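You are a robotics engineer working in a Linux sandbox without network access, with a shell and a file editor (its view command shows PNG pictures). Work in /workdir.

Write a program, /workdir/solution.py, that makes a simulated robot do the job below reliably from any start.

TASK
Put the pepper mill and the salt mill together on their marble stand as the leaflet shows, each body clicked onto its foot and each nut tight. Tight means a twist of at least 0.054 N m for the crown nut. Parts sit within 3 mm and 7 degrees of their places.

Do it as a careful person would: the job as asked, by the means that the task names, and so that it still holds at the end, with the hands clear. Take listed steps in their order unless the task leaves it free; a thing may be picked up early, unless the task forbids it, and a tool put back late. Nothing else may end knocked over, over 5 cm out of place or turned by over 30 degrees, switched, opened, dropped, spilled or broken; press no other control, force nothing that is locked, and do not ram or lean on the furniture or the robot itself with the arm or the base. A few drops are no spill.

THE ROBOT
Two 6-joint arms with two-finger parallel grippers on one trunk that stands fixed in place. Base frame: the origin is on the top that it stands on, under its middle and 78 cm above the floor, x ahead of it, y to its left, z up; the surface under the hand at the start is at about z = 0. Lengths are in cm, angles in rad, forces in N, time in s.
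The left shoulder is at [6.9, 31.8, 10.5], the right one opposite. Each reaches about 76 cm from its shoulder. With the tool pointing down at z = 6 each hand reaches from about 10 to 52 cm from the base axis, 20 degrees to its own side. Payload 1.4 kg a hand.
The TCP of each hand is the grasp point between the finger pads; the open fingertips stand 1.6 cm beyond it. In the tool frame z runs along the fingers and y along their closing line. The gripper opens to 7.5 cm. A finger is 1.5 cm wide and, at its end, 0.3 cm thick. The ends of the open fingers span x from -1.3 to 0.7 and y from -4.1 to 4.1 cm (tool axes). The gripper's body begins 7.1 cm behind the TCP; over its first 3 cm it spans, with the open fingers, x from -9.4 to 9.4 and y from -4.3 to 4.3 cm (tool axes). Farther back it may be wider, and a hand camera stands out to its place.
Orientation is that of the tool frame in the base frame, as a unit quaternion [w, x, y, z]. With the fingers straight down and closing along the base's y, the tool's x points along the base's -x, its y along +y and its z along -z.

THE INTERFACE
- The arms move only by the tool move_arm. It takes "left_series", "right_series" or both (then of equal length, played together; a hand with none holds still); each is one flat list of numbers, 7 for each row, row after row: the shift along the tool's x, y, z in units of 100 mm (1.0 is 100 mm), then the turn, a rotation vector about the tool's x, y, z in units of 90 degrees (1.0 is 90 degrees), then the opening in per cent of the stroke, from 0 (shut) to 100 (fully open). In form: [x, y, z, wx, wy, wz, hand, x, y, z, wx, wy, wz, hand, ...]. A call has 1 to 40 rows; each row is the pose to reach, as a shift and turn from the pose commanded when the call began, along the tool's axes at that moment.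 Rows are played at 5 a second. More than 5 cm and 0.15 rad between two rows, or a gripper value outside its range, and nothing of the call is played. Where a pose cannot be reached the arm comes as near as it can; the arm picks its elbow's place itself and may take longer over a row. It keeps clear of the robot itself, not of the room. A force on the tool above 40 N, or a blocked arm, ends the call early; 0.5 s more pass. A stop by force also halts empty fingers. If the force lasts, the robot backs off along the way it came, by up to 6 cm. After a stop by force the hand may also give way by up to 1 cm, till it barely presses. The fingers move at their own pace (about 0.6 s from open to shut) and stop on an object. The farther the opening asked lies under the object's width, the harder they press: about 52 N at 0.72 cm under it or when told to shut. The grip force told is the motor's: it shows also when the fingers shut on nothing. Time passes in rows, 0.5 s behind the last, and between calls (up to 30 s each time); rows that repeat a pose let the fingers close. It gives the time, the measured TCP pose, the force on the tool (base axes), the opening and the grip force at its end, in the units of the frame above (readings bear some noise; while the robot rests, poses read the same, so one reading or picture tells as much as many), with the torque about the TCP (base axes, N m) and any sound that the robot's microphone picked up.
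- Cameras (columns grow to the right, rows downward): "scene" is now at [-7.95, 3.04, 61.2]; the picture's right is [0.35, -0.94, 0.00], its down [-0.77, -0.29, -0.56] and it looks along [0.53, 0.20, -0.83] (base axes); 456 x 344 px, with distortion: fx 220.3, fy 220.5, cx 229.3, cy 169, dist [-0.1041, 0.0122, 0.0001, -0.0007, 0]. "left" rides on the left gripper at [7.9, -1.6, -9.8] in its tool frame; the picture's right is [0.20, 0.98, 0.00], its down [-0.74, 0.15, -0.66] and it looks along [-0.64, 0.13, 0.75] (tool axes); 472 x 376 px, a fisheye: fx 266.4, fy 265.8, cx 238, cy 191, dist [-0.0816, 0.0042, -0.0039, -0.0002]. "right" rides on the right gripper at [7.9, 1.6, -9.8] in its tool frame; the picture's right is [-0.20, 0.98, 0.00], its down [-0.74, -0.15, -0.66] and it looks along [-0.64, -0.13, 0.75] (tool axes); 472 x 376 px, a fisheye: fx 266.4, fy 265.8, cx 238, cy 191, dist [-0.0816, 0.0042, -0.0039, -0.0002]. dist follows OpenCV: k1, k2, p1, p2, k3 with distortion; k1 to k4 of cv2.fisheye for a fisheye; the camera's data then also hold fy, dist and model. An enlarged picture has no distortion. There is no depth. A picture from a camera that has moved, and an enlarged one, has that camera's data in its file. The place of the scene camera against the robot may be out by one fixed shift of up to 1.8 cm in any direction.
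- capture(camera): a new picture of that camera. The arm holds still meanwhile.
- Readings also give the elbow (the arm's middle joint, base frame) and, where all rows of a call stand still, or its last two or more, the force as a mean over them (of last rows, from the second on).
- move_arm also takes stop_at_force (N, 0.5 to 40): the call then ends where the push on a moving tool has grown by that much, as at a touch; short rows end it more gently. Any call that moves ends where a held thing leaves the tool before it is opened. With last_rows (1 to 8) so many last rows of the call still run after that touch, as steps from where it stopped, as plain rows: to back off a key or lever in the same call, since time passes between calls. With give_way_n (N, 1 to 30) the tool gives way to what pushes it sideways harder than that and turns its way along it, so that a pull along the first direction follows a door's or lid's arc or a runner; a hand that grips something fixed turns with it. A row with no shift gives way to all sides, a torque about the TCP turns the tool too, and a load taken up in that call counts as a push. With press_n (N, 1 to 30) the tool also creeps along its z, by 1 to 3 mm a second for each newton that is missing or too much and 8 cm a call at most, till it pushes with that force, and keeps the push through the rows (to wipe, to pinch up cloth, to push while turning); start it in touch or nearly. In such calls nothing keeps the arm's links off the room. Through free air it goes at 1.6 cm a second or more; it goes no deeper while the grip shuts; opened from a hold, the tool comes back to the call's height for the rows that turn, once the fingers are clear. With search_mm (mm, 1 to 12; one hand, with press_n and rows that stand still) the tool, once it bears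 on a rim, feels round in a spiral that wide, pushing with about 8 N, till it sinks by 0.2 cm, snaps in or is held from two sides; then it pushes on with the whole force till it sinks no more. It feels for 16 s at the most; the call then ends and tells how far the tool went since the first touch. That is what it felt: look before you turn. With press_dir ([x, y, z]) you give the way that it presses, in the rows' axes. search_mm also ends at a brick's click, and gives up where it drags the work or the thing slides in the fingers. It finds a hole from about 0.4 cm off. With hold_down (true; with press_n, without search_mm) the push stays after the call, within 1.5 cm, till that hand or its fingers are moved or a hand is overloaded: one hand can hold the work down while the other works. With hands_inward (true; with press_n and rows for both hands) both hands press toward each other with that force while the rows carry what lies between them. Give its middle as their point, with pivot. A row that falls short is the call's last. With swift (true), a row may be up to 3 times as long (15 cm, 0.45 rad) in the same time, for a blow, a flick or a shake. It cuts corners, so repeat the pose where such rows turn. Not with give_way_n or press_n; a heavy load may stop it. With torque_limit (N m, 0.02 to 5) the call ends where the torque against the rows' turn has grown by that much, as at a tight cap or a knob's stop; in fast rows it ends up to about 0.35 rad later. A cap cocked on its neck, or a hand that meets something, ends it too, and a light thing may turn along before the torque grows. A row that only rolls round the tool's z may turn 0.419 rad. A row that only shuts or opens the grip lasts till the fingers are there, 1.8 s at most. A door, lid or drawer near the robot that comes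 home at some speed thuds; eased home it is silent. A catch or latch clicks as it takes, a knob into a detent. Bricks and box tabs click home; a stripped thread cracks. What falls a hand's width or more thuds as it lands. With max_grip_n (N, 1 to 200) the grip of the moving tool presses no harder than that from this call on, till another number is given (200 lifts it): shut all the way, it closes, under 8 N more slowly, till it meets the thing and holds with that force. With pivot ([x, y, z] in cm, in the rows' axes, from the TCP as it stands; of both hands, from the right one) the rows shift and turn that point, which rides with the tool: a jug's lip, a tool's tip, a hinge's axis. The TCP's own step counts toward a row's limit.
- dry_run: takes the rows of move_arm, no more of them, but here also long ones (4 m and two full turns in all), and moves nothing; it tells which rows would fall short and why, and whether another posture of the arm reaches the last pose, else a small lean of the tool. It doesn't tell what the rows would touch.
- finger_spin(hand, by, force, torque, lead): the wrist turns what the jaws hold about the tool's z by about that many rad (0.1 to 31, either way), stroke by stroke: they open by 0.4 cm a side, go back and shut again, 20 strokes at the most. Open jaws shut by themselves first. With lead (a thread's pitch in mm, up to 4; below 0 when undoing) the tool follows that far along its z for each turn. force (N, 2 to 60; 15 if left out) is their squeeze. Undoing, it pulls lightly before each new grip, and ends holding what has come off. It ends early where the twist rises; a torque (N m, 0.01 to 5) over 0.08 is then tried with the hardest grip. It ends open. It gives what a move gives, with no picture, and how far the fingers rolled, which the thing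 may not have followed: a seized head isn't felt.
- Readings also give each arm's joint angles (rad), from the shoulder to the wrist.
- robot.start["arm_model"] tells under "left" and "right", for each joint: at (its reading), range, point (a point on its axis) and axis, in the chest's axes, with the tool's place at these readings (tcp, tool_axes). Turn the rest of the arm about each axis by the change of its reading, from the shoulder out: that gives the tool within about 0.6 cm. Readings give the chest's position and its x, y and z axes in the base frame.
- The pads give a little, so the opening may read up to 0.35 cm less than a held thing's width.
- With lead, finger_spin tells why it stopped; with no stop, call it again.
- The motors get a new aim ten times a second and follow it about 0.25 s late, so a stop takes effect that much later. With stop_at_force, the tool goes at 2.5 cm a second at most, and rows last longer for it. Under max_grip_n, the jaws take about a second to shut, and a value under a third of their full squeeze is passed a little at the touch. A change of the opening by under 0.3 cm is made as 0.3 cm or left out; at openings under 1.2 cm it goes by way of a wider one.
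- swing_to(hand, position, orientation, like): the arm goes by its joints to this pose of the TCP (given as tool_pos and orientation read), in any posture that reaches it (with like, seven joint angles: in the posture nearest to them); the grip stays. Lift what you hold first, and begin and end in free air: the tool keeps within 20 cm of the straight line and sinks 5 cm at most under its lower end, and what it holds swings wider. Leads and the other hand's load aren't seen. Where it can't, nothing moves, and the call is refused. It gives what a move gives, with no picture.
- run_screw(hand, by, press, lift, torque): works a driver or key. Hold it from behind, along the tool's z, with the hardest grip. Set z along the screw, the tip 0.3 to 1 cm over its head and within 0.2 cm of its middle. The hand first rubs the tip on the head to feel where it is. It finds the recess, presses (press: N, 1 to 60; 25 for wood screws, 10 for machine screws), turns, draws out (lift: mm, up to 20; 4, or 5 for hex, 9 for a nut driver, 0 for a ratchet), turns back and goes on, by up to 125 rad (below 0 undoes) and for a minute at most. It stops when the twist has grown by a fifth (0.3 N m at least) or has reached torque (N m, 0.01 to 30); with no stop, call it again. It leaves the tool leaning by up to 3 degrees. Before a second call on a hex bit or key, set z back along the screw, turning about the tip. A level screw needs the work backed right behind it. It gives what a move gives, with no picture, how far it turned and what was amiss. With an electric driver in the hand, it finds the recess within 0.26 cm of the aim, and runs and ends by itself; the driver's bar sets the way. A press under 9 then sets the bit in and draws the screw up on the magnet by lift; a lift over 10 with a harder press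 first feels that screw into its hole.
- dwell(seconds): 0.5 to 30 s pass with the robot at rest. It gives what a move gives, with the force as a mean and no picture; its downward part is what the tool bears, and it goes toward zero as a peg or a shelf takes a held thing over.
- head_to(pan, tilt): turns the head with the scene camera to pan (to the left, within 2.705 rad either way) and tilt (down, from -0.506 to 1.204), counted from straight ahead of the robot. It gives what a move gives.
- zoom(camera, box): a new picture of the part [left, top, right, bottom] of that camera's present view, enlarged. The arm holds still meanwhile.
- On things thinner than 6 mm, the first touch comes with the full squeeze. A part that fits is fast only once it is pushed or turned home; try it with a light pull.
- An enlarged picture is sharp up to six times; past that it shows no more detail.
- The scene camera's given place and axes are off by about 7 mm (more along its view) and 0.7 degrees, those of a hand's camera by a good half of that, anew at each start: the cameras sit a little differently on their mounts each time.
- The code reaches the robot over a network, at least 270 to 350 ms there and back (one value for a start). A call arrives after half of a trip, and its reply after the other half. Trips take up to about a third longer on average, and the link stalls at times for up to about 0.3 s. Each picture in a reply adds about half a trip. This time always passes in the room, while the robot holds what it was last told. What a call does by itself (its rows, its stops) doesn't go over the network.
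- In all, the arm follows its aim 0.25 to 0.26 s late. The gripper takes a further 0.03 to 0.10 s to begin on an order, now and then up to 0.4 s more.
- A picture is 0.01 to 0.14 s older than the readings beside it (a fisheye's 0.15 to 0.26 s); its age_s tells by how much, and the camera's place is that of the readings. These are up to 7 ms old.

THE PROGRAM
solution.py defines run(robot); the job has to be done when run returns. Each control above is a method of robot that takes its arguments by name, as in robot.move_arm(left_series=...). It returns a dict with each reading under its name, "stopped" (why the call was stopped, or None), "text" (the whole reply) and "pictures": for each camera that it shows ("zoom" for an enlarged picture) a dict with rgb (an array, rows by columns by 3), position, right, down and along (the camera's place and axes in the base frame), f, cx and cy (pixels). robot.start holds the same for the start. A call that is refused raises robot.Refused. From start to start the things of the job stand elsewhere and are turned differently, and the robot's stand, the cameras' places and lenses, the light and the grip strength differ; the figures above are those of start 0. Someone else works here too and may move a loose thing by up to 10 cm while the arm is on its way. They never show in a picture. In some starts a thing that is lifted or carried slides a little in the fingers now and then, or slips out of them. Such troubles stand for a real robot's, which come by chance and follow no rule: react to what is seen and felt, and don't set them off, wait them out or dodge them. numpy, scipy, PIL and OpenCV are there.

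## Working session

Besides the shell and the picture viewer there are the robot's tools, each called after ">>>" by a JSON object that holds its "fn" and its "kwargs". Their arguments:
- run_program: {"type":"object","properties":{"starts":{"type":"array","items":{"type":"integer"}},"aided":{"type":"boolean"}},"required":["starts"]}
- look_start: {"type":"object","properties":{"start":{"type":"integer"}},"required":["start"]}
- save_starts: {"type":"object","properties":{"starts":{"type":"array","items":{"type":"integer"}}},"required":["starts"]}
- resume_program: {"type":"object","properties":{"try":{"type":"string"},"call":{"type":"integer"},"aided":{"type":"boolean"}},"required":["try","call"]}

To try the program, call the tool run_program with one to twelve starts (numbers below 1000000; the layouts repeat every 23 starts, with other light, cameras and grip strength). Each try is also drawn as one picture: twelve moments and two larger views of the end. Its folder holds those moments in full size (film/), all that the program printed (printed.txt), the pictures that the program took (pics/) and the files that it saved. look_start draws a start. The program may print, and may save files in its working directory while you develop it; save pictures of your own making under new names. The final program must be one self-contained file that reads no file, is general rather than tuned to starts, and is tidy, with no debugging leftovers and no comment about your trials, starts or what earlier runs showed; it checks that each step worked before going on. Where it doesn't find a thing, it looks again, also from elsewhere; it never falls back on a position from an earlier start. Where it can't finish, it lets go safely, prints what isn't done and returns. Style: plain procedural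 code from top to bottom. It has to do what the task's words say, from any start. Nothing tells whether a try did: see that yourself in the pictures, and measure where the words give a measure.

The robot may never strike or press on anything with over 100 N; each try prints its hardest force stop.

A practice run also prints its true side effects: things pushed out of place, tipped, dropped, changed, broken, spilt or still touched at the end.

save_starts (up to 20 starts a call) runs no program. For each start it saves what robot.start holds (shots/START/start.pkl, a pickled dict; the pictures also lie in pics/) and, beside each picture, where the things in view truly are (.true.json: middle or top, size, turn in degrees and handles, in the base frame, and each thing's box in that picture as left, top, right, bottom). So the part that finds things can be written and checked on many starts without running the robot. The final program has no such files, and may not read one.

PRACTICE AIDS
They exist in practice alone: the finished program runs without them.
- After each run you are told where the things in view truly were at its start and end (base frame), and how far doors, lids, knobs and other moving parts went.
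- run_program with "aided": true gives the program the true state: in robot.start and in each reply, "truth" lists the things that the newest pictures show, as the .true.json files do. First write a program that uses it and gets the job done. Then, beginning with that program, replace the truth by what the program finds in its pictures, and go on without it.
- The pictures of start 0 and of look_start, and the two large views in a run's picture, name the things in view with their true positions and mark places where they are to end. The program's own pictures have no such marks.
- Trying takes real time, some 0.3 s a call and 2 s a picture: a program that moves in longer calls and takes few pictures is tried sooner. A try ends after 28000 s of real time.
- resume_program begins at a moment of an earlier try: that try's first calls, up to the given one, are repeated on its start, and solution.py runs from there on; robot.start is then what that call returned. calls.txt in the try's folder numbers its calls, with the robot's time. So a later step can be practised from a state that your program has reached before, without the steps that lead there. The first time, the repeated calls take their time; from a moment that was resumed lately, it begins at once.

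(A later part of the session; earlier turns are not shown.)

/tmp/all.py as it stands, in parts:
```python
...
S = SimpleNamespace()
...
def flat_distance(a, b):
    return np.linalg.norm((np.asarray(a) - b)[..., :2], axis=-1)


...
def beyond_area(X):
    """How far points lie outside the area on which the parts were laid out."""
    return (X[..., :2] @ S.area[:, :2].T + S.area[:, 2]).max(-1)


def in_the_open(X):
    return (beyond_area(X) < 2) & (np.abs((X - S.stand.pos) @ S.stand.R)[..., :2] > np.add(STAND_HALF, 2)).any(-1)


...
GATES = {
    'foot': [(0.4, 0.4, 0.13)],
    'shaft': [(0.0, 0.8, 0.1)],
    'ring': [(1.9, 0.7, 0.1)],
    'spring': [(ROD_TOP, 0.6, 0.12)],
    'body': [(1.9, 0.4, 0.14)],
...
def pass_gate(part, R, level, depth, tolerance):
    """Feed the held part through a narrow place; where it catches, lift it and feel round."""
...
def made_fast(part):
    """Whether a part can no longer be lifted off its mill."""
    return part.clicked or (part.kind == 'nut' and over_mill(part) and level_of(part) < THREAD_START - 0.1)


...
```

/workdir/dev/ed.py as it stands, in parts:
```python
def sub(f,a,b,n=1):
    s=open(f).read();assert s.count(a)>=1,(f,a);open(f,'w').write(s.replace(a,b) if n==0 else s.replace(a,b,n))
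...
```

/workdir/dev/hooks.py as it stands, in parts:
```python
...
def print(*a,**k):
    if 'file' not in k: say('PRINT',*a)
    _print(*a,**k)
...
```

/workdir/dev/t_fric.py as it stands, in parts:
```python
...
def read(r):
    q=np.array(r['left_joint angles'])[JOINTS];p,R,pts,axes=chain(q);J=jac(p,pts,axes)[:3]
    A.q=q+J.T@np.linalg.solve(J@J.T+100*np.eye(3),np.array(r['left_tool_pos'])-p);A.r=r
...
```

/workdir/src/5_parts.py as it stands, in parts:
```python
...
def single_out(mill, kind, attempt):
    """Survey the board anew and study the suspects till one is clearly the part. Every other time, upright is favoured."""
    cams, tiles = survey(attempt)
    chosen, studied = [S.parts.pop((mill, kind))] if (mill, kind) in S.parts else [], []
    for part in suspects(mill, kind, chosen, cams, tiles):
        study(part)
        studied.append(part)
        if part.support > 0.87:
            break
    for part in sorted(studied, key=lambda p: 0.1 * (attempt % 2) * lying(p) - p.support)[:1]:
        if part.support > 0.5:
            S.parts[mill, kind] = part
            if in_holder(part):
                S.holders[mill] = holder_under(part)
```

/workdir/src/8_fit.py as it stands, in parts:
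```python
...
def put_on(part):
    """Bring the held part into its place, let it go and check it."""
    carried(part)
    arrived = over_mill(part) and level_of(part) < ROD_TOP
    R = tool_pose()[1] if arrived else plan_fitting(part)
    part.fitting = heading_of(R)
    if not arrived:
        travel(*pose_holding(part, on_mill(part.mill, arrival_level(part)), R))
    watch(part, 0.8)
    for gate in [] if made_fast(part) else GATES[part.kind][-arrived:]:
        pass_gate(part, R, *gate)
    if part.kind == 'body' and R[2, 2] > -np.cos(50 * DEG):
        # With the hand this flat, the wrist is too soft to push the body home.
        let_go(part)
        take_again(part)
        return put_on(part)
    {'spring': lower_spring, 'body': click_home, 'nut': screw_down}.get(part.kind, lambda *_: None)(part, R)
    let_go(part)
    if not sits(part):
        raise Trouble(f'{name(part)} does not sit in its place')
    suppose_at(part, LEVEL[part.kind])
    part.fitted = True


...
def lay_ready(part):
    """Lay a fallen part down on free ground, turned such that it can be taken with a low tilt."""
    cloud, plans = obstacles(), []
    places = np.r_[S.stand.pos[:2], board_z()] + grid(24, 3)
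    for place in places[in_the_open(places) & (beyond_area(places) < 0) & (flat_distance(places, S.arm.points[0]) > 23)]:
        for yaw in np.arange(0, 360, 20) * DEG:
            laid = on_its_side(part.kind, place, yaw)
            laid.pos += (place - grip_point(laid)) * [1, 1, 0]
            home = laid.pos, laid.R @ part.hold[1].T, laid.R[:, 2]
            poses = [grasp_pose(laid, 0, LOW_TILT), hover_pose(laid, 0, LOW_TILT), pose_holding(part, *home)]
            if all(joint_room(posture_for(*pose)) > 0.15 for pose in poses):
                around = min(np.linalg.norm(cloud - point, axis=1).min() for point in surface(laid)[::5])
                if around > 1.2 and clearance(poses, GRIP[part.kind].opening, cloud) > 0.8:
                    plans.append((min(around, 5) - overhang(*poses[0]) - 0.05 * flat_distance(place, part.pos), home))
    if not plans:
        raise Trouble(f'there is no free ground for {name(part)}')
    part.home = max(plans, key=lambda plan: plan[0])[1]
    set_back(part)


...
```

```bash
cd /workdir && cat src/3_sight.py; cat dev/mock.py; cat dev/lint.py
```

```text
# ---------------------------------------------------------------- pictures

def camera_of(picture):
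    image = np.sqrt(picture['rgb'].astype(np.float32) / 255 + 0.02)
    return SimpleNamespace(
        pos=np.array(picture['position'], float),
        R=squared_up(np.c_[picture['right'], picture['down'], picture['along']]),
        focal=np.array([picture['f'], picture.get('fy', picture['f'])]),
        centre=np.array([picture['cx'], picture['cy']]), size=np.array(image.shape[1::-1]),
        model=picture.get('model'), dist=picture.get('dist'),
        rgb=picture['rgb'], image=cv2.GaussianBlur(image, (0, 0), 0.7), fields={}, blinds=[])


def project(cam, X):
    v = (X - cam.pos) @ cam.R
    xy = v[..., :2] / np.maximum(v[..., 2:], 1e-3)
    if cam.model:
        r = np.linalg.norm(xy, axis=-1, keepdims=True) + 1e-9
        bent = np.arctan(r) if cam.model == 'fisheye' else r
        xy = xy * bent / r * (1 + cam.dist[0] * bent ** 2 + cam.dist[1] * bent ** 4)
    return xy * cam.focal + cam.centre


def in_frame(cam, pixels, border=3):
    return ((pixels > border) & (pixels < cam.size - 1 - border)).all(-1)


def ray_axes(cam, point):
    """The camera's axes, turned to look straight at a point."""
    return swing(cam.R[:, 2], unit(point - cam.pos)) @ cam.R


def hand_camera_pose(q=None, errors=None):
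    P, R = tool_pose(q, errors)
    return P + R @ S.mount.pos, R @ S.mount.R


def blinds_for(camera):
    """Half-spaces, in a camera's frame, of the convex pieces of the arm that hide things from it."""
    lens, (P, R) = S.lens[camera], tool_pose()
    pieces = [piece @ R.T + P for piece in hand_pieces(S.width)]
    if camera == 'left':
        pieces = pieces[:5]
    else:
        joints, cube = chain(S.q)[2][1:], box(*[(-3.2, 3.2)] * 3)
        pieces += [np.vstack([a + cube, b + cube]) for a, b in zip(joints, joints[1:])]
    return [half_spaces((piece - lens.pos) @ lens.R) for piece in pieces]


def look(points, margin, camera='left'):
    """An enlarged picture that shows these points with a margin (cm) round them."""
    lens = S.lens[camera]
    if camera == 'left':
        lens.pos, lens.R = hand_camera_pose()
    points = np.atleast_2d(points)
    pixels = project(lens, points)
    border = margin * lens.focal[0] / np.linalg.norm(points - lens.pos, axis=1)[:, None]
    low, high = (pixels - border).min(0), (pixels + border).max(0)
    shape = lens.size if camera == 'scene' else np.full(2, lens.size[1])
    half = shape / 2 * np.clip(((high - low) / shape).max(), 1 / 6.5, 0.99)
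    middle = np.clip((low + high) / 2, half, lens.size - half)
    reply = S.robot.zoom(camera=camera, box=[int(v) for v in np.r_[middle - half, middle + half]])
    cam = camera_of(reply['pictures']['zoom'])
    cam.pos, cam.R, cam.blinds = lens.pos.copy(), lens.R.copy(), blinds_for(camera)
    return cam


def hues(cam):
    """The picture without its brightness, which takes out shadows and the marble's veins."""
    logs = np.log(cam.image)
    return copy(cam, image=0.8 * (logs - logs.mean(2, keepdims=True)), fields={})


def sample(image, pixels):
    pixels = pixels.astype(np.float32)
    return cv2.remap(image, pixels[..., 0], pixels[..., 1], cv2.INTER_LINEAR, borderMode=cv2.BORDER_REPLICATE)


# ---------------------------------------------------------------- outlines

def line(a, b, step):
    """Points along a straight edge, each with its direction and how far it may be smoothed."""
    a, b = np.array(a, float), np.array(b, float)
    count = int(np.ceil(np.linalg.norm(b - a) / step))
    u = (np.arange(count)[:, None] + 0.5) / count
    return np.c_[a + u * (b - a), np.tile(unit(b - a), (count, 1)), np.full(count, 0.26)]


def arc(r, z, angle):
    """Edge points on a level circle round the axis."""
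    c, s = np.cos(angle), np.sin(angle)
    return np.c_[r * c, r * s, z + 0 * c, -s, c, 0 * c, 0 * c]


def turned_outline(profile, eye, step):
    """Silhouette and sharp rims of a turned part, in its own frame."""
    far, bearing = np.hypot(eye[0], eye[1]), np.arctan2(eye[1], eye[0])
    sides = np.roll(profile, -1, 0) - profile
    normals = unit(np.c_[sides[:, 1], -sides[:, 0]])
    edges = []
    for i, (r, z) in enumerate(profile):
        count = int(2 * np.pi * r / step)
        angle = (np.arange(count) + 0.5) * 2 * np.pi / max(count, 1)
        before, after = (n[0] * (far * np.cos(angle) - r) + n[1] * (eye[2] - z) > 0 for n in normals[[i - 1, i]])
        sharp = normals[i - 1] @ normals[i] < 0.6
        edges.append(arc(r, z, angle[(before ^ after) | (before & after & sharp)] + bearing))
        if normals[i, 0] > 0.01:
            grazing = (r - normals[i, 1] * (eye[2] - z) / normals[i, 0]) / far
            if abs(grazing) < 1:
                r1, z1 = profile[i] + sides[i]
                for a in bearing + np.arccos(grazing) * np.array([1, -1]):
                    c, s = np.cos(a), np.sin(a)
                    edges.append(line((r * c, r * s, z), (r1 * c, r1 * s, z1), step))
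    return np.vstack(edges)


def spring_outline(eye, step, coils, held):
    """A spring's edges. With coils, also their run over its near side and, marked -1, their absence below it.

    The upper end of a held spring is left out, for it is easily mistaken for a coil.
    """
    edges = turned_outline(PROFILE['spring'], eye, 0.08 if coils else step)
    if not coils:
        return edges[edges[:, 2] < (2.5 if held else 3)]
    angle = np.arctan2(eye[1], eye[0]) + np.linspace(-1.15, 1.15, 7)
    runs = [arc(radius('spring'), z, angle) for z in np.linspace(0.05, height('spring') - 0.05, 24)]
    gaps = [arc(radius('spring'), z, angle) - np.eye(7)[6] for z in np.linspace(-0.1, -0.3, 6)]
    return np.vstack([edges] + runs + gaps)


def stand_outline(eye, step):
    (hx, hy), (lx, ly), edges = STAND_HALF, LABEL_HALF, []
    for side, y in zip((1, -1), SEAT_Y.values()):
        z = -STAND_THICK * (side * eye[0] > hx)
        edges.append(line((side * hx, -hy, z), (side * hx, hy, z), step))
        z = -STAND_THICK * (side * eye[1] > hy)
        edges.append(line((-hx, side * hy, z), (hx, side * hy, z), step))
        for k in (1, -1):
            edges.append(line((LABEL_X + k * lx, y - ly + .5, 0), (LABEL_X + k * lx, y + ly - .5, 0), step))
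            edges.append(line((LABEL_X - .2, y + k * ly, 0), (LABEL_X + .2, y + k * ly, 0), step))
        angle = np.arange(0, 2 * np.pi, step / radius('rim'))
        near = np.cos(angle) * eye[0] + np.sin(angle) * (eye[1] - y) > 0
        for r, raised in ((PROFILE['rim'][0, 0], near), (radius('rim'), ~near)):
            edges.append(arc(r, height('rim') * raised, angle) + y * np.eye(7)[1])
    return np.vstack(edges)


def fingers_outline(width, eye, step):
    edges = []
    for side in (1, -1):
        corners = finger_corners(width, side)
        for level, (a, b) in enumerate(zip(corners[:-2], corners[1:-1])):
            normals = np.cross(np.roll(a, -1, 0) - a, b - a)
            normals *= np.sign(((a - a.mean(0)) * normals).sum(1))[:, None]
            facing = ((eye - a) * normals).sum(1) > 0
            edges += [line(a[k], b[k], step) for k in range(4) if facing[k] != facing[k - 1]]
            edges += [line(a[k], a[(k + 1) % 4], step / 2) for k in range(4) if facing[k] and level == 0]
    return np.vstack(edges)


def hidden_by_turned(part, X, eye):
    """Which points a turned part hides from the eye."""
    start, way = (X - part.pos) @ part.R, unit(eye - X) @ part.R
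    a = PROFILE[part.kind] - [0.015, 0]
    side = np.roll(a, -1, 0) - a
    rise = np.where(np.abs(side[:, 1]) < 1e-3, 1e-3, side[:, 1])
    slope = side[:, 0] / rise
    r0, dr = a[:, 0] + slope * (start[:, 2:] - a[:, 1]), slope * way[:, 2:]
    A = (way[:, :2] ** 2).sum(1, keepdims=True) - dr ** 2
    B = (way[:, :2] * start[:, :2]).sum(1, keepdims=True) - r0 * dr
    disc = B ** 2 - A * ((start[:, :2] ** 2).sum(1, keepdims=True) - r0 ** 2)
    hidden = np.zeros(len(X), bool)
    for sign in (1, -1):
        t = (-B + sign * np.sqrt(np.maximum(disc, 0))) / (A + 1e-12)
        u = (start[:, 2:] + t * way[:, 2:] - a[:, 1]) / rise
        hidden |= ((disc > 0) & (t > 0.08) & (u >= 0) & (u <= 1)).any(1)
    return hidden


def hidden_by_hand(cam, X):
    V, hidden = (X - cam.pos) @ cam.R, np.zeros(len(X), bool)
    for planes in cam.blinds:
        away = V @ planes[:, :3].T
        t = -planes[:, 3] / (away + 1e-12)
        hidden |= np.where(away < 0, t, 0).max(1).clip(0) < np.where(away >= 0, t, 1).min(1).clip(None, 1)
    return hidden


def outline(cam, item, others=(), spacing=4.0, clipped=True, coils=False):
    """Rows of (point, direction, smoothing length) for the edges of a thing that the camera sees."""
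    eye = (cam.pos - item.pos) @ item.R
    step = spacing * np.linalg.norm(eye) / cam.focal[0]
    if item.kind == 'stand':
        edges = stand_outline(eye, step)
    elif item.kind == 'fingers':
        edges = fingers_outline(item.width, eye, step)
    elif item.kind == 'spring':
        edges = spring_outline(eye, step, coils, getattr(item, 'held', False))
    else:
        edges = turned_outline(PROFILE[item.kind], eye, step)
    edges = np.c_[edges[:, :3] @ item.R.T + item.pos, edges[:, 3:6] @ item.R.T, edges[:, 6]]
    if clipped:
        edges = edges[in_frame(cam, project(cam, edges[:, :3]))]
        if item.kind != 'fingers':
            edges = edges[~hidden_by_hand(cam, edges[:, :3])]
    sight = unit(on_axis(item, 1) - cam.pos)
    for other in [item] + [o for o in others if o is not item]:
        if other.kind in PROFILE and (item.kind == 'stand' or np.linalg.norm(
                np.cross(on_axis(other, height(other.kind) / 2) - cam.pos, sight)) < 5 + height(other.kind) + (
                height(item.kind) if item.kind in PROFILE else 0)):
            edges = edges[~hidden_by_turned(other, edges[:, :3], cam.pos)]
    return edges


def in_picture(cam, edges):
    """Pixels of edge points and the unit normals of the edges there."""
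    pixels = project(cam, edges[:, :3])
    along = unit(project(cam, edges[:, :3] + 0.01 * edges[:, 3:6]) - pixels)
    return pixels, np.c_[-along[:, 1], along[:, 0]]


# ---------------------------------------------------------------- matching

def edge_field(cam, blur):
    """Direction of the edges at this scale as a doubled angle, fading out where they are faint."""
    blur = 1.4 ** np.round(np.log(max(blur, 1.0)) / np.log(1.4))
    if blur not in cam.fields:
        soft = cv2.GaussianBlur(cam.image, (0, 0), blur) * (blur * 2.5 / 8)
        gx, gy = cv2.Sobel(soft, -1, 1, 0), cv2.Sobel(soft, -1, 0, 1)
        xx, xy, yy = (gx * gx).sum(2), (gx * gy).sum(2), (gy * gy).sum(2)
        cam.fields[blur] = (np.dstack([xx - yy, 2 * xy]) / (xx + yy + 0.05 ** 2)[..., None]).astype(np.float32)
    return cam.fields[blur]


def match(cam, edges, shifts, grain):
    """How well the edges agree with the picture for each shift; grain is the shifts' spacing."""
    if len(edges) < 8:
        return np.zeros(len(shifts))
    edges = edges[np.linspace(0, len(edges) - 1, min(len(edges), 160)).astype(int)]
    nx, ny = in_picture(cam, edges)[1].T
    field = edge_field(cam, 0.4 * grain * cam.focal[0] / np.linalg.norm(edges[:, :3].mean(0) - cam.pos))
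    pixels = project(cam, edges[None, :, :3] + shifts[:, None])
    found = sample(field, pixels)
    agree = np.maximum(found[..., 0] * (nx * nx - ny * ny) + found[..., 1] * 2 * nx * ny, 0) ** 2
    return (agree * in_frame(cam, pixels) * np.where(edges[:, 6] < 0, -1, 1)).mean(1)


def grid(reach, grain, depth=0.0, layer=1.0):
    """Points of a level grid, or of several such layers."""
    u, w = (np.arange(-round(span / step), round(span / step) + 1) * step
            for span, step in ((reach, grain), (depth, layer)))
    return np.stack(np.meshgrid(u, u, w), -1).reshape(-1, 3)


def best_shift(cams, items, others, reach, axes, depth=0.0):
    """The shift at which the items' outlines match best, and how well they do.

    It is sought within `reach` along the first two axes and within `depth` along the third.
    """
    others = items + [o for o in others if not any(o is item for item in items)]
    outlines = [np.vstack([outline(cam, item, others, 2.5, coils=True) for item in items]) for cam in cams]
    weights = np.array([min(len(edges), 60) for edges in outlines]) + 1e-6
    shift, grain, layer = np.zeros(3), max(reach / 12, 0.05), max(depth / 6, 0.1)
    for steps in (grid(reach, grain, depth, layer), grid(1.4 * grain, grain / 3, min(depth, 2 * layer), layer / 3)):
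        shifts = shift + steps
        scores = weights @ [match(cam, edges, shifts @ axes.T, grain) for cam, edges in zip(cams, outlines)]
        scores *= 1 - 0.1 * ((shifts / [reach, reach, depth + 1e-6]) ** 2).sum(1)
        shift, grain = shifts[scores.argmax()], grain / 3
    return axes @ shift, scores.max() / weights.sum()


def snap(cams, item, others, reach, axes=np.eye(3), depth=0.0):
    shift, score = best_shift(cams, [item], others, reach, axes, depth)
    item.pos = item.pos + shift
    return score


def nearest_edges(cam, edges, width):
    """For each edge point: the offset along its normal to a strong edge near by, and its strength."""
    pixels, normals = in_picture(cam, edges)
    span = np.maximum(3, edges[:, 6] * cam.focal[0] / np.linalg.norm(edges[:, :3] - cam.pos, axis=1))
    along = normals[:, ::-1] * [1, -1] * span[:, None]
    steps = np.arange(-width - 1, width + 1.01, 0.5)
    across = pixels[:, None] + steps[:, None] * normals[:, None]
    strip = sum(sample(cam.image, across + k * along[:, None]) for k in np.arange(-3, 4) / 7) / 7
    slope = np.linalg.norm(strip[:, 2:] - strip[:, :-2], axis=2)
    left, middle, right = slope[:, :-2], slope[:, 1:-1], slope[:, 2:]
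    merit = ((middle > left) & (middle >= right)) * np.minimum(middle, 0.1) * np.exp(-1.4 * (steps[2:-2] / width) ** 2)
    best = np.arange(len(edges)), merit.argmax(1)
    curve = np.minimum(left[best] - 2 * middle[best] + right[best], -1e-6)
    offset = steps[2:-2][best[1]] + np.clip(0.25 * (left[best] - right[best]) / curve, -0.5, 0.5)
    return normals, offset, np.clip(middle[best] / 0.03, 0, 1) * (merit[best] > 0)


def slack(movers, about, shift=0.0, turn=0.0, axes=np.eye(3)):
    """How far things or cameras may be, together, from their supposed pose: along and about the axes."""
    basis = np.zeros((6, 6))
    basis[:3, :3], basis[3:, 3:] = axes * shift, axes * turn
    return movers, np.array(about), basis


def refine(cams, items, slacks, others=(), widths=(0.25, 0.15, 0.1, 0.05, 0.03)):
    """Move what has slack until the outlines of the items lie on picture edges, sought within the widths.

    Each item gets `support`, the share of its outline that is confirmed. Returns the first slack's covariance.
    """
    others = list(items) + [o for o in others if not any(o is item for item in items)]
    spent = np.zeros(6 * len(slacks))
    for reach in widths:
        found = [np.zeros((0, len(spent) + 4))]
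        for cam in cams:
            width = np.clip(reach * cam.focal[0] / np.linalg.norm(items[0].pos - cam.pos), 2.5, 14)
            for number, item in enumerate(items):
                edges = outline(cam, item, others, 4.0 if cam is cams[0] else 2.0)
                if not len(edges):
                    continue
                normals, offset, strength = nearest_edges(cam, edges, width)
                X = edges[:, :3]
                pull = np.stack([((project(cam, X + 1e-3 * e) - project(cam, X)) * normals).sum(1) / 1e-3
                                 for e in np.eye(3)], 1)
                found.append(np.column_stack(
                    [sum((mover is item) - (mover is cam) for mover in movers)
                     * np.c_[pull, np.cross(X - about, pull)] @ basis for movers, about, basis in slacks]
                    + [offset, strength, np.tile([max(0.8, 0.35 * width), number], (len(X), 1))]))
        found, change = np.vstack(found), np.zeros(len(spent))
        J, (offset, strength, scale, owner) = found[:, :-4], found[:, -4:].T
        for _ in range(8):
            weight = strength / (1 + ((offset - J @ change) / scale) ** 2) ** 2 / (3 * scale) ** 2
            information = J.T @ (J * weight[:, None]) + np.eye(len(spent))
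            change = np.linalg.solve(information, J.T @ (weight * offset) - spent)
        spent += change
        for (movers, about, basis), amounts in zip(slacks, change.reshape(-1, 6)):
            shift, turn = (basis @ amounts)[:3], rot((basis @ amounts)[3:])
            for mover in movers:
                mover.pos, mover.R = about + turn @ (mover.pos - about) + shift, turn @ mover.R
    confirmed = strength * (np.abs(offset - J @ change) < 1.8 * scale)
    for number, item in enumerate(items):
        item.support = confirmed[owner == number].sum() / max((owner == number).sum(), 20)
    basis = slacks[0][2]
    return basis @ np.linalg.inv(information)[:6, :6] @ basis.T


"""mock.py START.. : run the planning of src/*.py on a kinematic robot with perfect sight"""
import sys,glob,pickle,json,numpy as np,time
from types import SimpleNamespace as NS
src=''.join(open(f).read() for f in sorted(glob.glob('/workdir/src/*.py')))
T={'body':[(43.5,51.2),(43.5,15)],'foot':[(35,51.2),(26.5,15.7)],'head':[(43.5,59.4),(35,59.4)],'ring':[(26,59.7),(26.5,24.7)],'shaft':[(44.5,43.8),(35.7,15)],'spring':[(28.5,53.7),(28.5,48.2)],'nut':[(23.3,53.7),(23.3,48.2)]}
def go(n,verbose,fall=None):
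    g={};exec(compile(src,'src','exec'),g);m=NS(**g);S=m.S
    start=pickle.load(open(f'/workdir/shots/{n}/start.pkl','rb'))
    th=json.load(open(glob.glob(f'/workdir/shots/{n}/pics/*scene*.true.json')[0]))['things']
    off=np.array([t['centre'][:2] for t in th if t['name']=='salt mill foot'][0])-T['foot'][1]
    class Robot:
        class Refused(Exception): pass
        t=0;w=7.5;calls=0
        def reply(s):
            q=s.q;P=m.chain(q)[0]
            return {'left_joint angles':[q[0],q[1],0,*q[2:]],'left_tool_pos':P,'left_gripper_width':s.w,'left_grip_force':10,'left_wrist_force':[0,0,0],'left_wrist_torque':[0,0,0],'text':'snap','stopped':None}
        def swing_to(s,**k): s.aim=s.q.copy();return s.reply()
        def move_arm(s,left_series,**k):
            P0,R0=m.chain(s.aim)[:2];s.calls+=1;s.t+=.9
            for r in np.reshape(left_series,(-1,7)):
                a=m.joints_for(P0+R0@r[:3]*10,R0@m.rot(r[3:6]*np.pi/2),s.aim,m.chain);s.aim=a;s.t+=.2
                s.q=np.clip(s.q,a+m.DROOP-m.FRICTION,a+m.DROOP+m.FRICTION)
                s.w=max(r[6]*.075,m.GRIP[s.kind].width if hasattr(s,'kind') else 0)
            return s.reply()
    rb=Robot();rb.start=start;rb.q=np.array(start['left_joint angles'])[m.JOINTS];rb.aim=rb.q.copy()
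    g['say']=lambda *a:None;g['DEV']=NS(last={'left_wrist_torque':0,'left_wrist_force':0})
    g['calibrate_mount']=lambda:None
    def find_stand(z):
        S.stand=m.thing('stand',[39.5+off[0],30.2+off[1],5.6]);return S.stand
    g['find_stand']=find_stand;g['calibrate_scene']=lambda *a:0
    def sight_stand(*a): S.sights.append(0);return True
    g['sight_stand']=sight_stand
    g['look']=lambda *a,**k:NS(pos=np.zeros(3),R=np.eye(3))
    g['best_shift']=lambda *a:(np.zeros(3),1);g['find_lean']=lambda *a:0;g['refine']=lambda *a:0
    g['board_tiles']=lambda *a:[]
    g['candidates']=lambda cams,tiles,kind,others:[m.thing(kind,[*(np.array(p)+off),3.6],colour=i,fitted=False,clicked=False,fitting=None) for i,p in enumerate(T[kind])]
    g['mills_for']=lambda kind,c:[m.MILLS[c]]
    def sight_loose(part,reach): rb.kind=part.kind;rb.t+=1.5;return True
    g['sight_loose']=sight_loose
    def watch(part,reach):
        rb.t+=3;part.support=1
        if part is S.held: m.carried(part)
        elif part.kind=='nut': m.suppose_at(part,12.2)
        if part is S.held: return
        m.hold(part)
    g['watch']=watch
    out=[]
    pg=g['plan_grasp']
    def plan_grasp(part,ways):
        r=pg(part,ways);h,t=r;gap=m.clearance([m.grasp_pose(part,h,t),m.hover_pose(part,h,t)],m.GRIP[part.kind].opening,m.obstacles(part))
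        out.append(f'\n {part.mill[0]}{part.kind:7} turn {(h-m.bearing(part.pos)*(not m.lying(part)))/m.DEG:4.0f} tilt {t/m.DEG:.0f} gap {gap:.1f}');return r
    g['plan_grasp']=plan_grasp
    pf=g['plan_fitting']
    def plan_fitting(part):
        R=pf(part);ro,gap=m.room_at(part,[m.pose_holding(part,m.on_mill(part.mill,l),R) for l in np.linspace(m.arrival_level(part),m.LEVEL[part.kind]+.5,4)])
        out.append(f'| fit {m.heading_of(R)/m.DEG:4.0f} room {ro:.2f} gap {gap:.1f}');return R
    g['plan_fitting']=plan_fitting
    ft=g['free_turn']
    def free_turn(*a):
        r=ft(*a);out.append(f'ft {r/m.DEG:.0f}');return r
    g['free_turn']=free_turn
    tr=g['travel'];pl=g['play'];top=[0]
    def play(aims,*a,**k):
        top[0]=max([top[0]]+[m.chain(q)[0][2] for q in aims]);return pl(aims,*a,**k)
    g['play']=play
    def travel(*a):
        top[0]=0;tr(*a);out.append(f'z{top[0]:.0f}')
    g['travel']=travel
    if fall:
        mill,kind,yaw,dx,dy=fall;ins=g['install'];lr=g['lay_ready']
        def lay_ready(part):
            t=time.time();lr(part);out.append(f'LAID {(part.home[0]-S.stand.pos).round(1)[:2]} yaw {np.arctan2(*part.home[2][1::-1])/m.DEG:.0f} {time.time()-t:.0f}s')
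        g['lay_ready']=lay_ready
        def install(a,b):
            if not S.parts: m.survey(0)
            p=S.parts[a,b]
            if (a,b)!=(mill,kind): m.suppose_at(p,m.LEVEL[b]);p.fitted=True;return
            l=m.on_its_side(b,p.pos+[dx,dy,0],yaw*m.DEG);p.pos,p.R=l.pos,l.R
            try: g['fetch'](a,b,0);g['put_on'](p)
            except m.Trouble as t: out.append(f'TROUBLE {t}')
            raise KeyboardInterrupt
        g['install']=install
        try: g['run'](rb)
        except KeyboardInterrupt: print(n,fall,' '.join(out).replace('\n',''));return
    t0=time.time();print(n,off,end=' ');g['run'](rb)
    if verbose: print(' '.join(out))
    print('   sim',round(rb.t),'calls',rb.calls,'cpu',round(time.time()-t0))
if __name__=='__main__':
    for n in sys.argv[1:]: go(int(n.rstrip('v')),n.endswith('v'))
import sys,dis,builtins,types,ast
src=open(sys.argv[1]).read();code=compile(src,'s','exec')
defined={i.argval for i in dis.get_instructions(code) if i.opname in('STORE_NAME','STORE_GLOBAL')}|set(dir(builtins))
used=set()
def walk(c):
    for i in dis.get_instructions(c):
        if i.opname in('LOAD_GLOBAL','LOAD_NAME'):
            used.add(i.argval)
            if i.argval not in defined and not i.argval.startswith('__'): print('undefined',i.argval,c.co_name)
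    for k in c.co_consts:
        if isinstance(k,types.CodeType): walk(k)
walk(code)
print('unused',sorted(defined-used-set(dir(builtins))))
for n,l in enumerate(src.split('\n'),1):
    if len(l)>120 and '# ---- dev hooks' not in src: print('long',n,len(l))
```

```bash
cd /workdir && cat dev/ed.py && python3 - <<'E'
exec(open('dev/ed.py').read())
sub('8_fit',"""    for gate in [] if made_fast(part) else GATES[part.kind][-arrived:]:
        pass_gate(part, R, *gate)
""","""    if not made_fast(part):
        for gate in GATES[part.kind][-1:] if arrived else GATES[part.kind]:
            pass_gate(part, R, *gate)
""")
sub('8_fit',"""    for place in places[in_the_open(places) & (beyond_area(places) < 0) & (flat_distance(places, S.arm.points[0]) > 23)]:
""","""    usable = in_the_open(places) & (beyond_area(places) < 0) & (flat_distance(places, S.arm.points[0]) > 23)
    for place in places[usable]:
""")
sub('5_parts','''    """Survey the board anew and study the suspects till one is clearly the part. Every other time, upright is favoured."""
''','''    """Survey the board anew and study the suspects till one is clearly the part; odd attempts favour upright ones."""
''')
E
cat src/*.py > /tmp/all.py; python3 dev/lint.py /tmp/all.py; cd dev; OMP_NUM_THREADS=1 python3 mock.py 0v 2
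```

```text
def sub(f,a,b,n=1):
    s=open(f).read();assert s.count(a)>=1,(f,a);open(f,'w').write(s.replace(a,b) if n==0 else s.replace(a,b,n))
def between(f,a,b,new):
    s=open(f).read();i=s.index(a);j=s.index(b,i) if b else len(s);open(f,'w').write(s[:i]+new+s[j:])
undefined say screw_down
unused ['run']
long 1143 123
long 1804 121
0 [0. 0.] Both mills are assembled.
z23 
 pfoot    turn  -36 tilt 18 gap 1.8 z23 | fit  -21 room 0.54 gap 0.8 z14 
 sfoot    turn   24 tilt 24 gap 2.4 z15 | fit  -28 room 0.52 gap 0.9 z18 
 pshaft   turn  -24 tilt 35 gap 2.3 z20 | fit   -4 room 0.50 gap 5.0 z18 
 sshaft   turn    0 tilt 35 gap 4.1 z22 | fit  -27 room 0.51 gap 3.5 z19 
 pring    turn   60 tilt 42 gap 2.3 z23 | fit  -21 room 0.48 gap 1.7 z25 
 sring    turn  -72 tilt 42 gap 2.6 z27 | fit  -28 room 0.47 gap 1.7 z26 
 pspring  turn   24 tilt 36 gap 2.3 z27 | fit  -21 room 0.36 gap 2.8 z24 
 sspring  turn    0 tilt 36 gap 2.4 z16 | fit  -28 room 0.42 gap 2.8 z24 
 pbody    turn    0 tilt 32 gap 2.1 z21 | fit  -21 room 0.15 gap 3.4 z26 
 sbody    turn   24 tilt 32 gap 2.5 z30 | fit   -8 room 0.26 gap 2.2 z26 
 phead    turn  -36 tilt 25 gap 3.9 z30 | fit  -21 room 0.17 gap 3.0 z23 
 shead    turn  -48 tilt 25 gap 4.5 z27 | fit  -28 room 0.21 gap 2.5 z24 
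 pnut     turn  -60 tilt 24 gap 2.5 z26 | fit  -21 room 0.17 gap 4.8 z23 ft 44 ft -44 
 snut     turn  -48 tilt 24 gap 5.7 z23 | fit  -28 room 0.21 gap 4.9 z25 ft 44 ft -44 z25
   sim 721 calls 161 cpu 37
2 [-5.  5.] Both mills are assembled.
   sim 754 calls 161 cpu 39Traceback (most recent call last):
  File "<stdin>", line 2, in <module>
  File "<string>", line 2, in sub
FileNotFoundError: [Errno 2] No such file or directory: '8_fit'
```

```bash
cd /workdir && python3 -c "
import numpy as np;print(np.__version__)
try: print(-np.False_)
except Exception as e: print(e)
print(type(np.linalg.norm(np.ones(2),axis=-1)<2))"; python3 - <<'E'
exec(open('dev/ed.py').read())
sub('src/8_fit.py',"""    for gate in [] if made_fast(part) else GATES[part.kind][-arrived:]:
        pass_gate(part, R, *gate)
""","""    if not made_fast(part):
        for gate in GATES[part.kind][-1:] if arrived else GATES[part.kind]:
            pass_gate(part, R, *gate)
""")
sub('src/8_fit.py',"""    for place in places[in_the_open(places) & (beyond_area(places) < 0) & (flat_distance(places, S.arm.points[0]) > 23)]:
""","""    usable = in_the_open(places) & (beyond_area(places) < 0) & (flat_distance(places, S.arm.points[0]) > 23)
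    for place in places[usable]:
""")
sub('src/5_parts.py','''    """Survey the board anew and study the suspects till one is clearly the part. Every other time, upright is favoured."""
''','''    """Survey the board anew and study the suspects till one is clearly the part; odd attempts favour upright ones."""
''')
E
cat src/*.py > /tmp/all.py; python3 dev/lint.py /tmp/all.py; grep -n "arrived" old/src_026/8_fit.py old/src_027/8_fit.py
```

```text
2.3.5
The numpy boolean negative, the `-` operator, is not supported, use the `~` operator or the logical_not function instead.
<class 'numpy.bool'>
undefined say screw_down
unused ['run']
```

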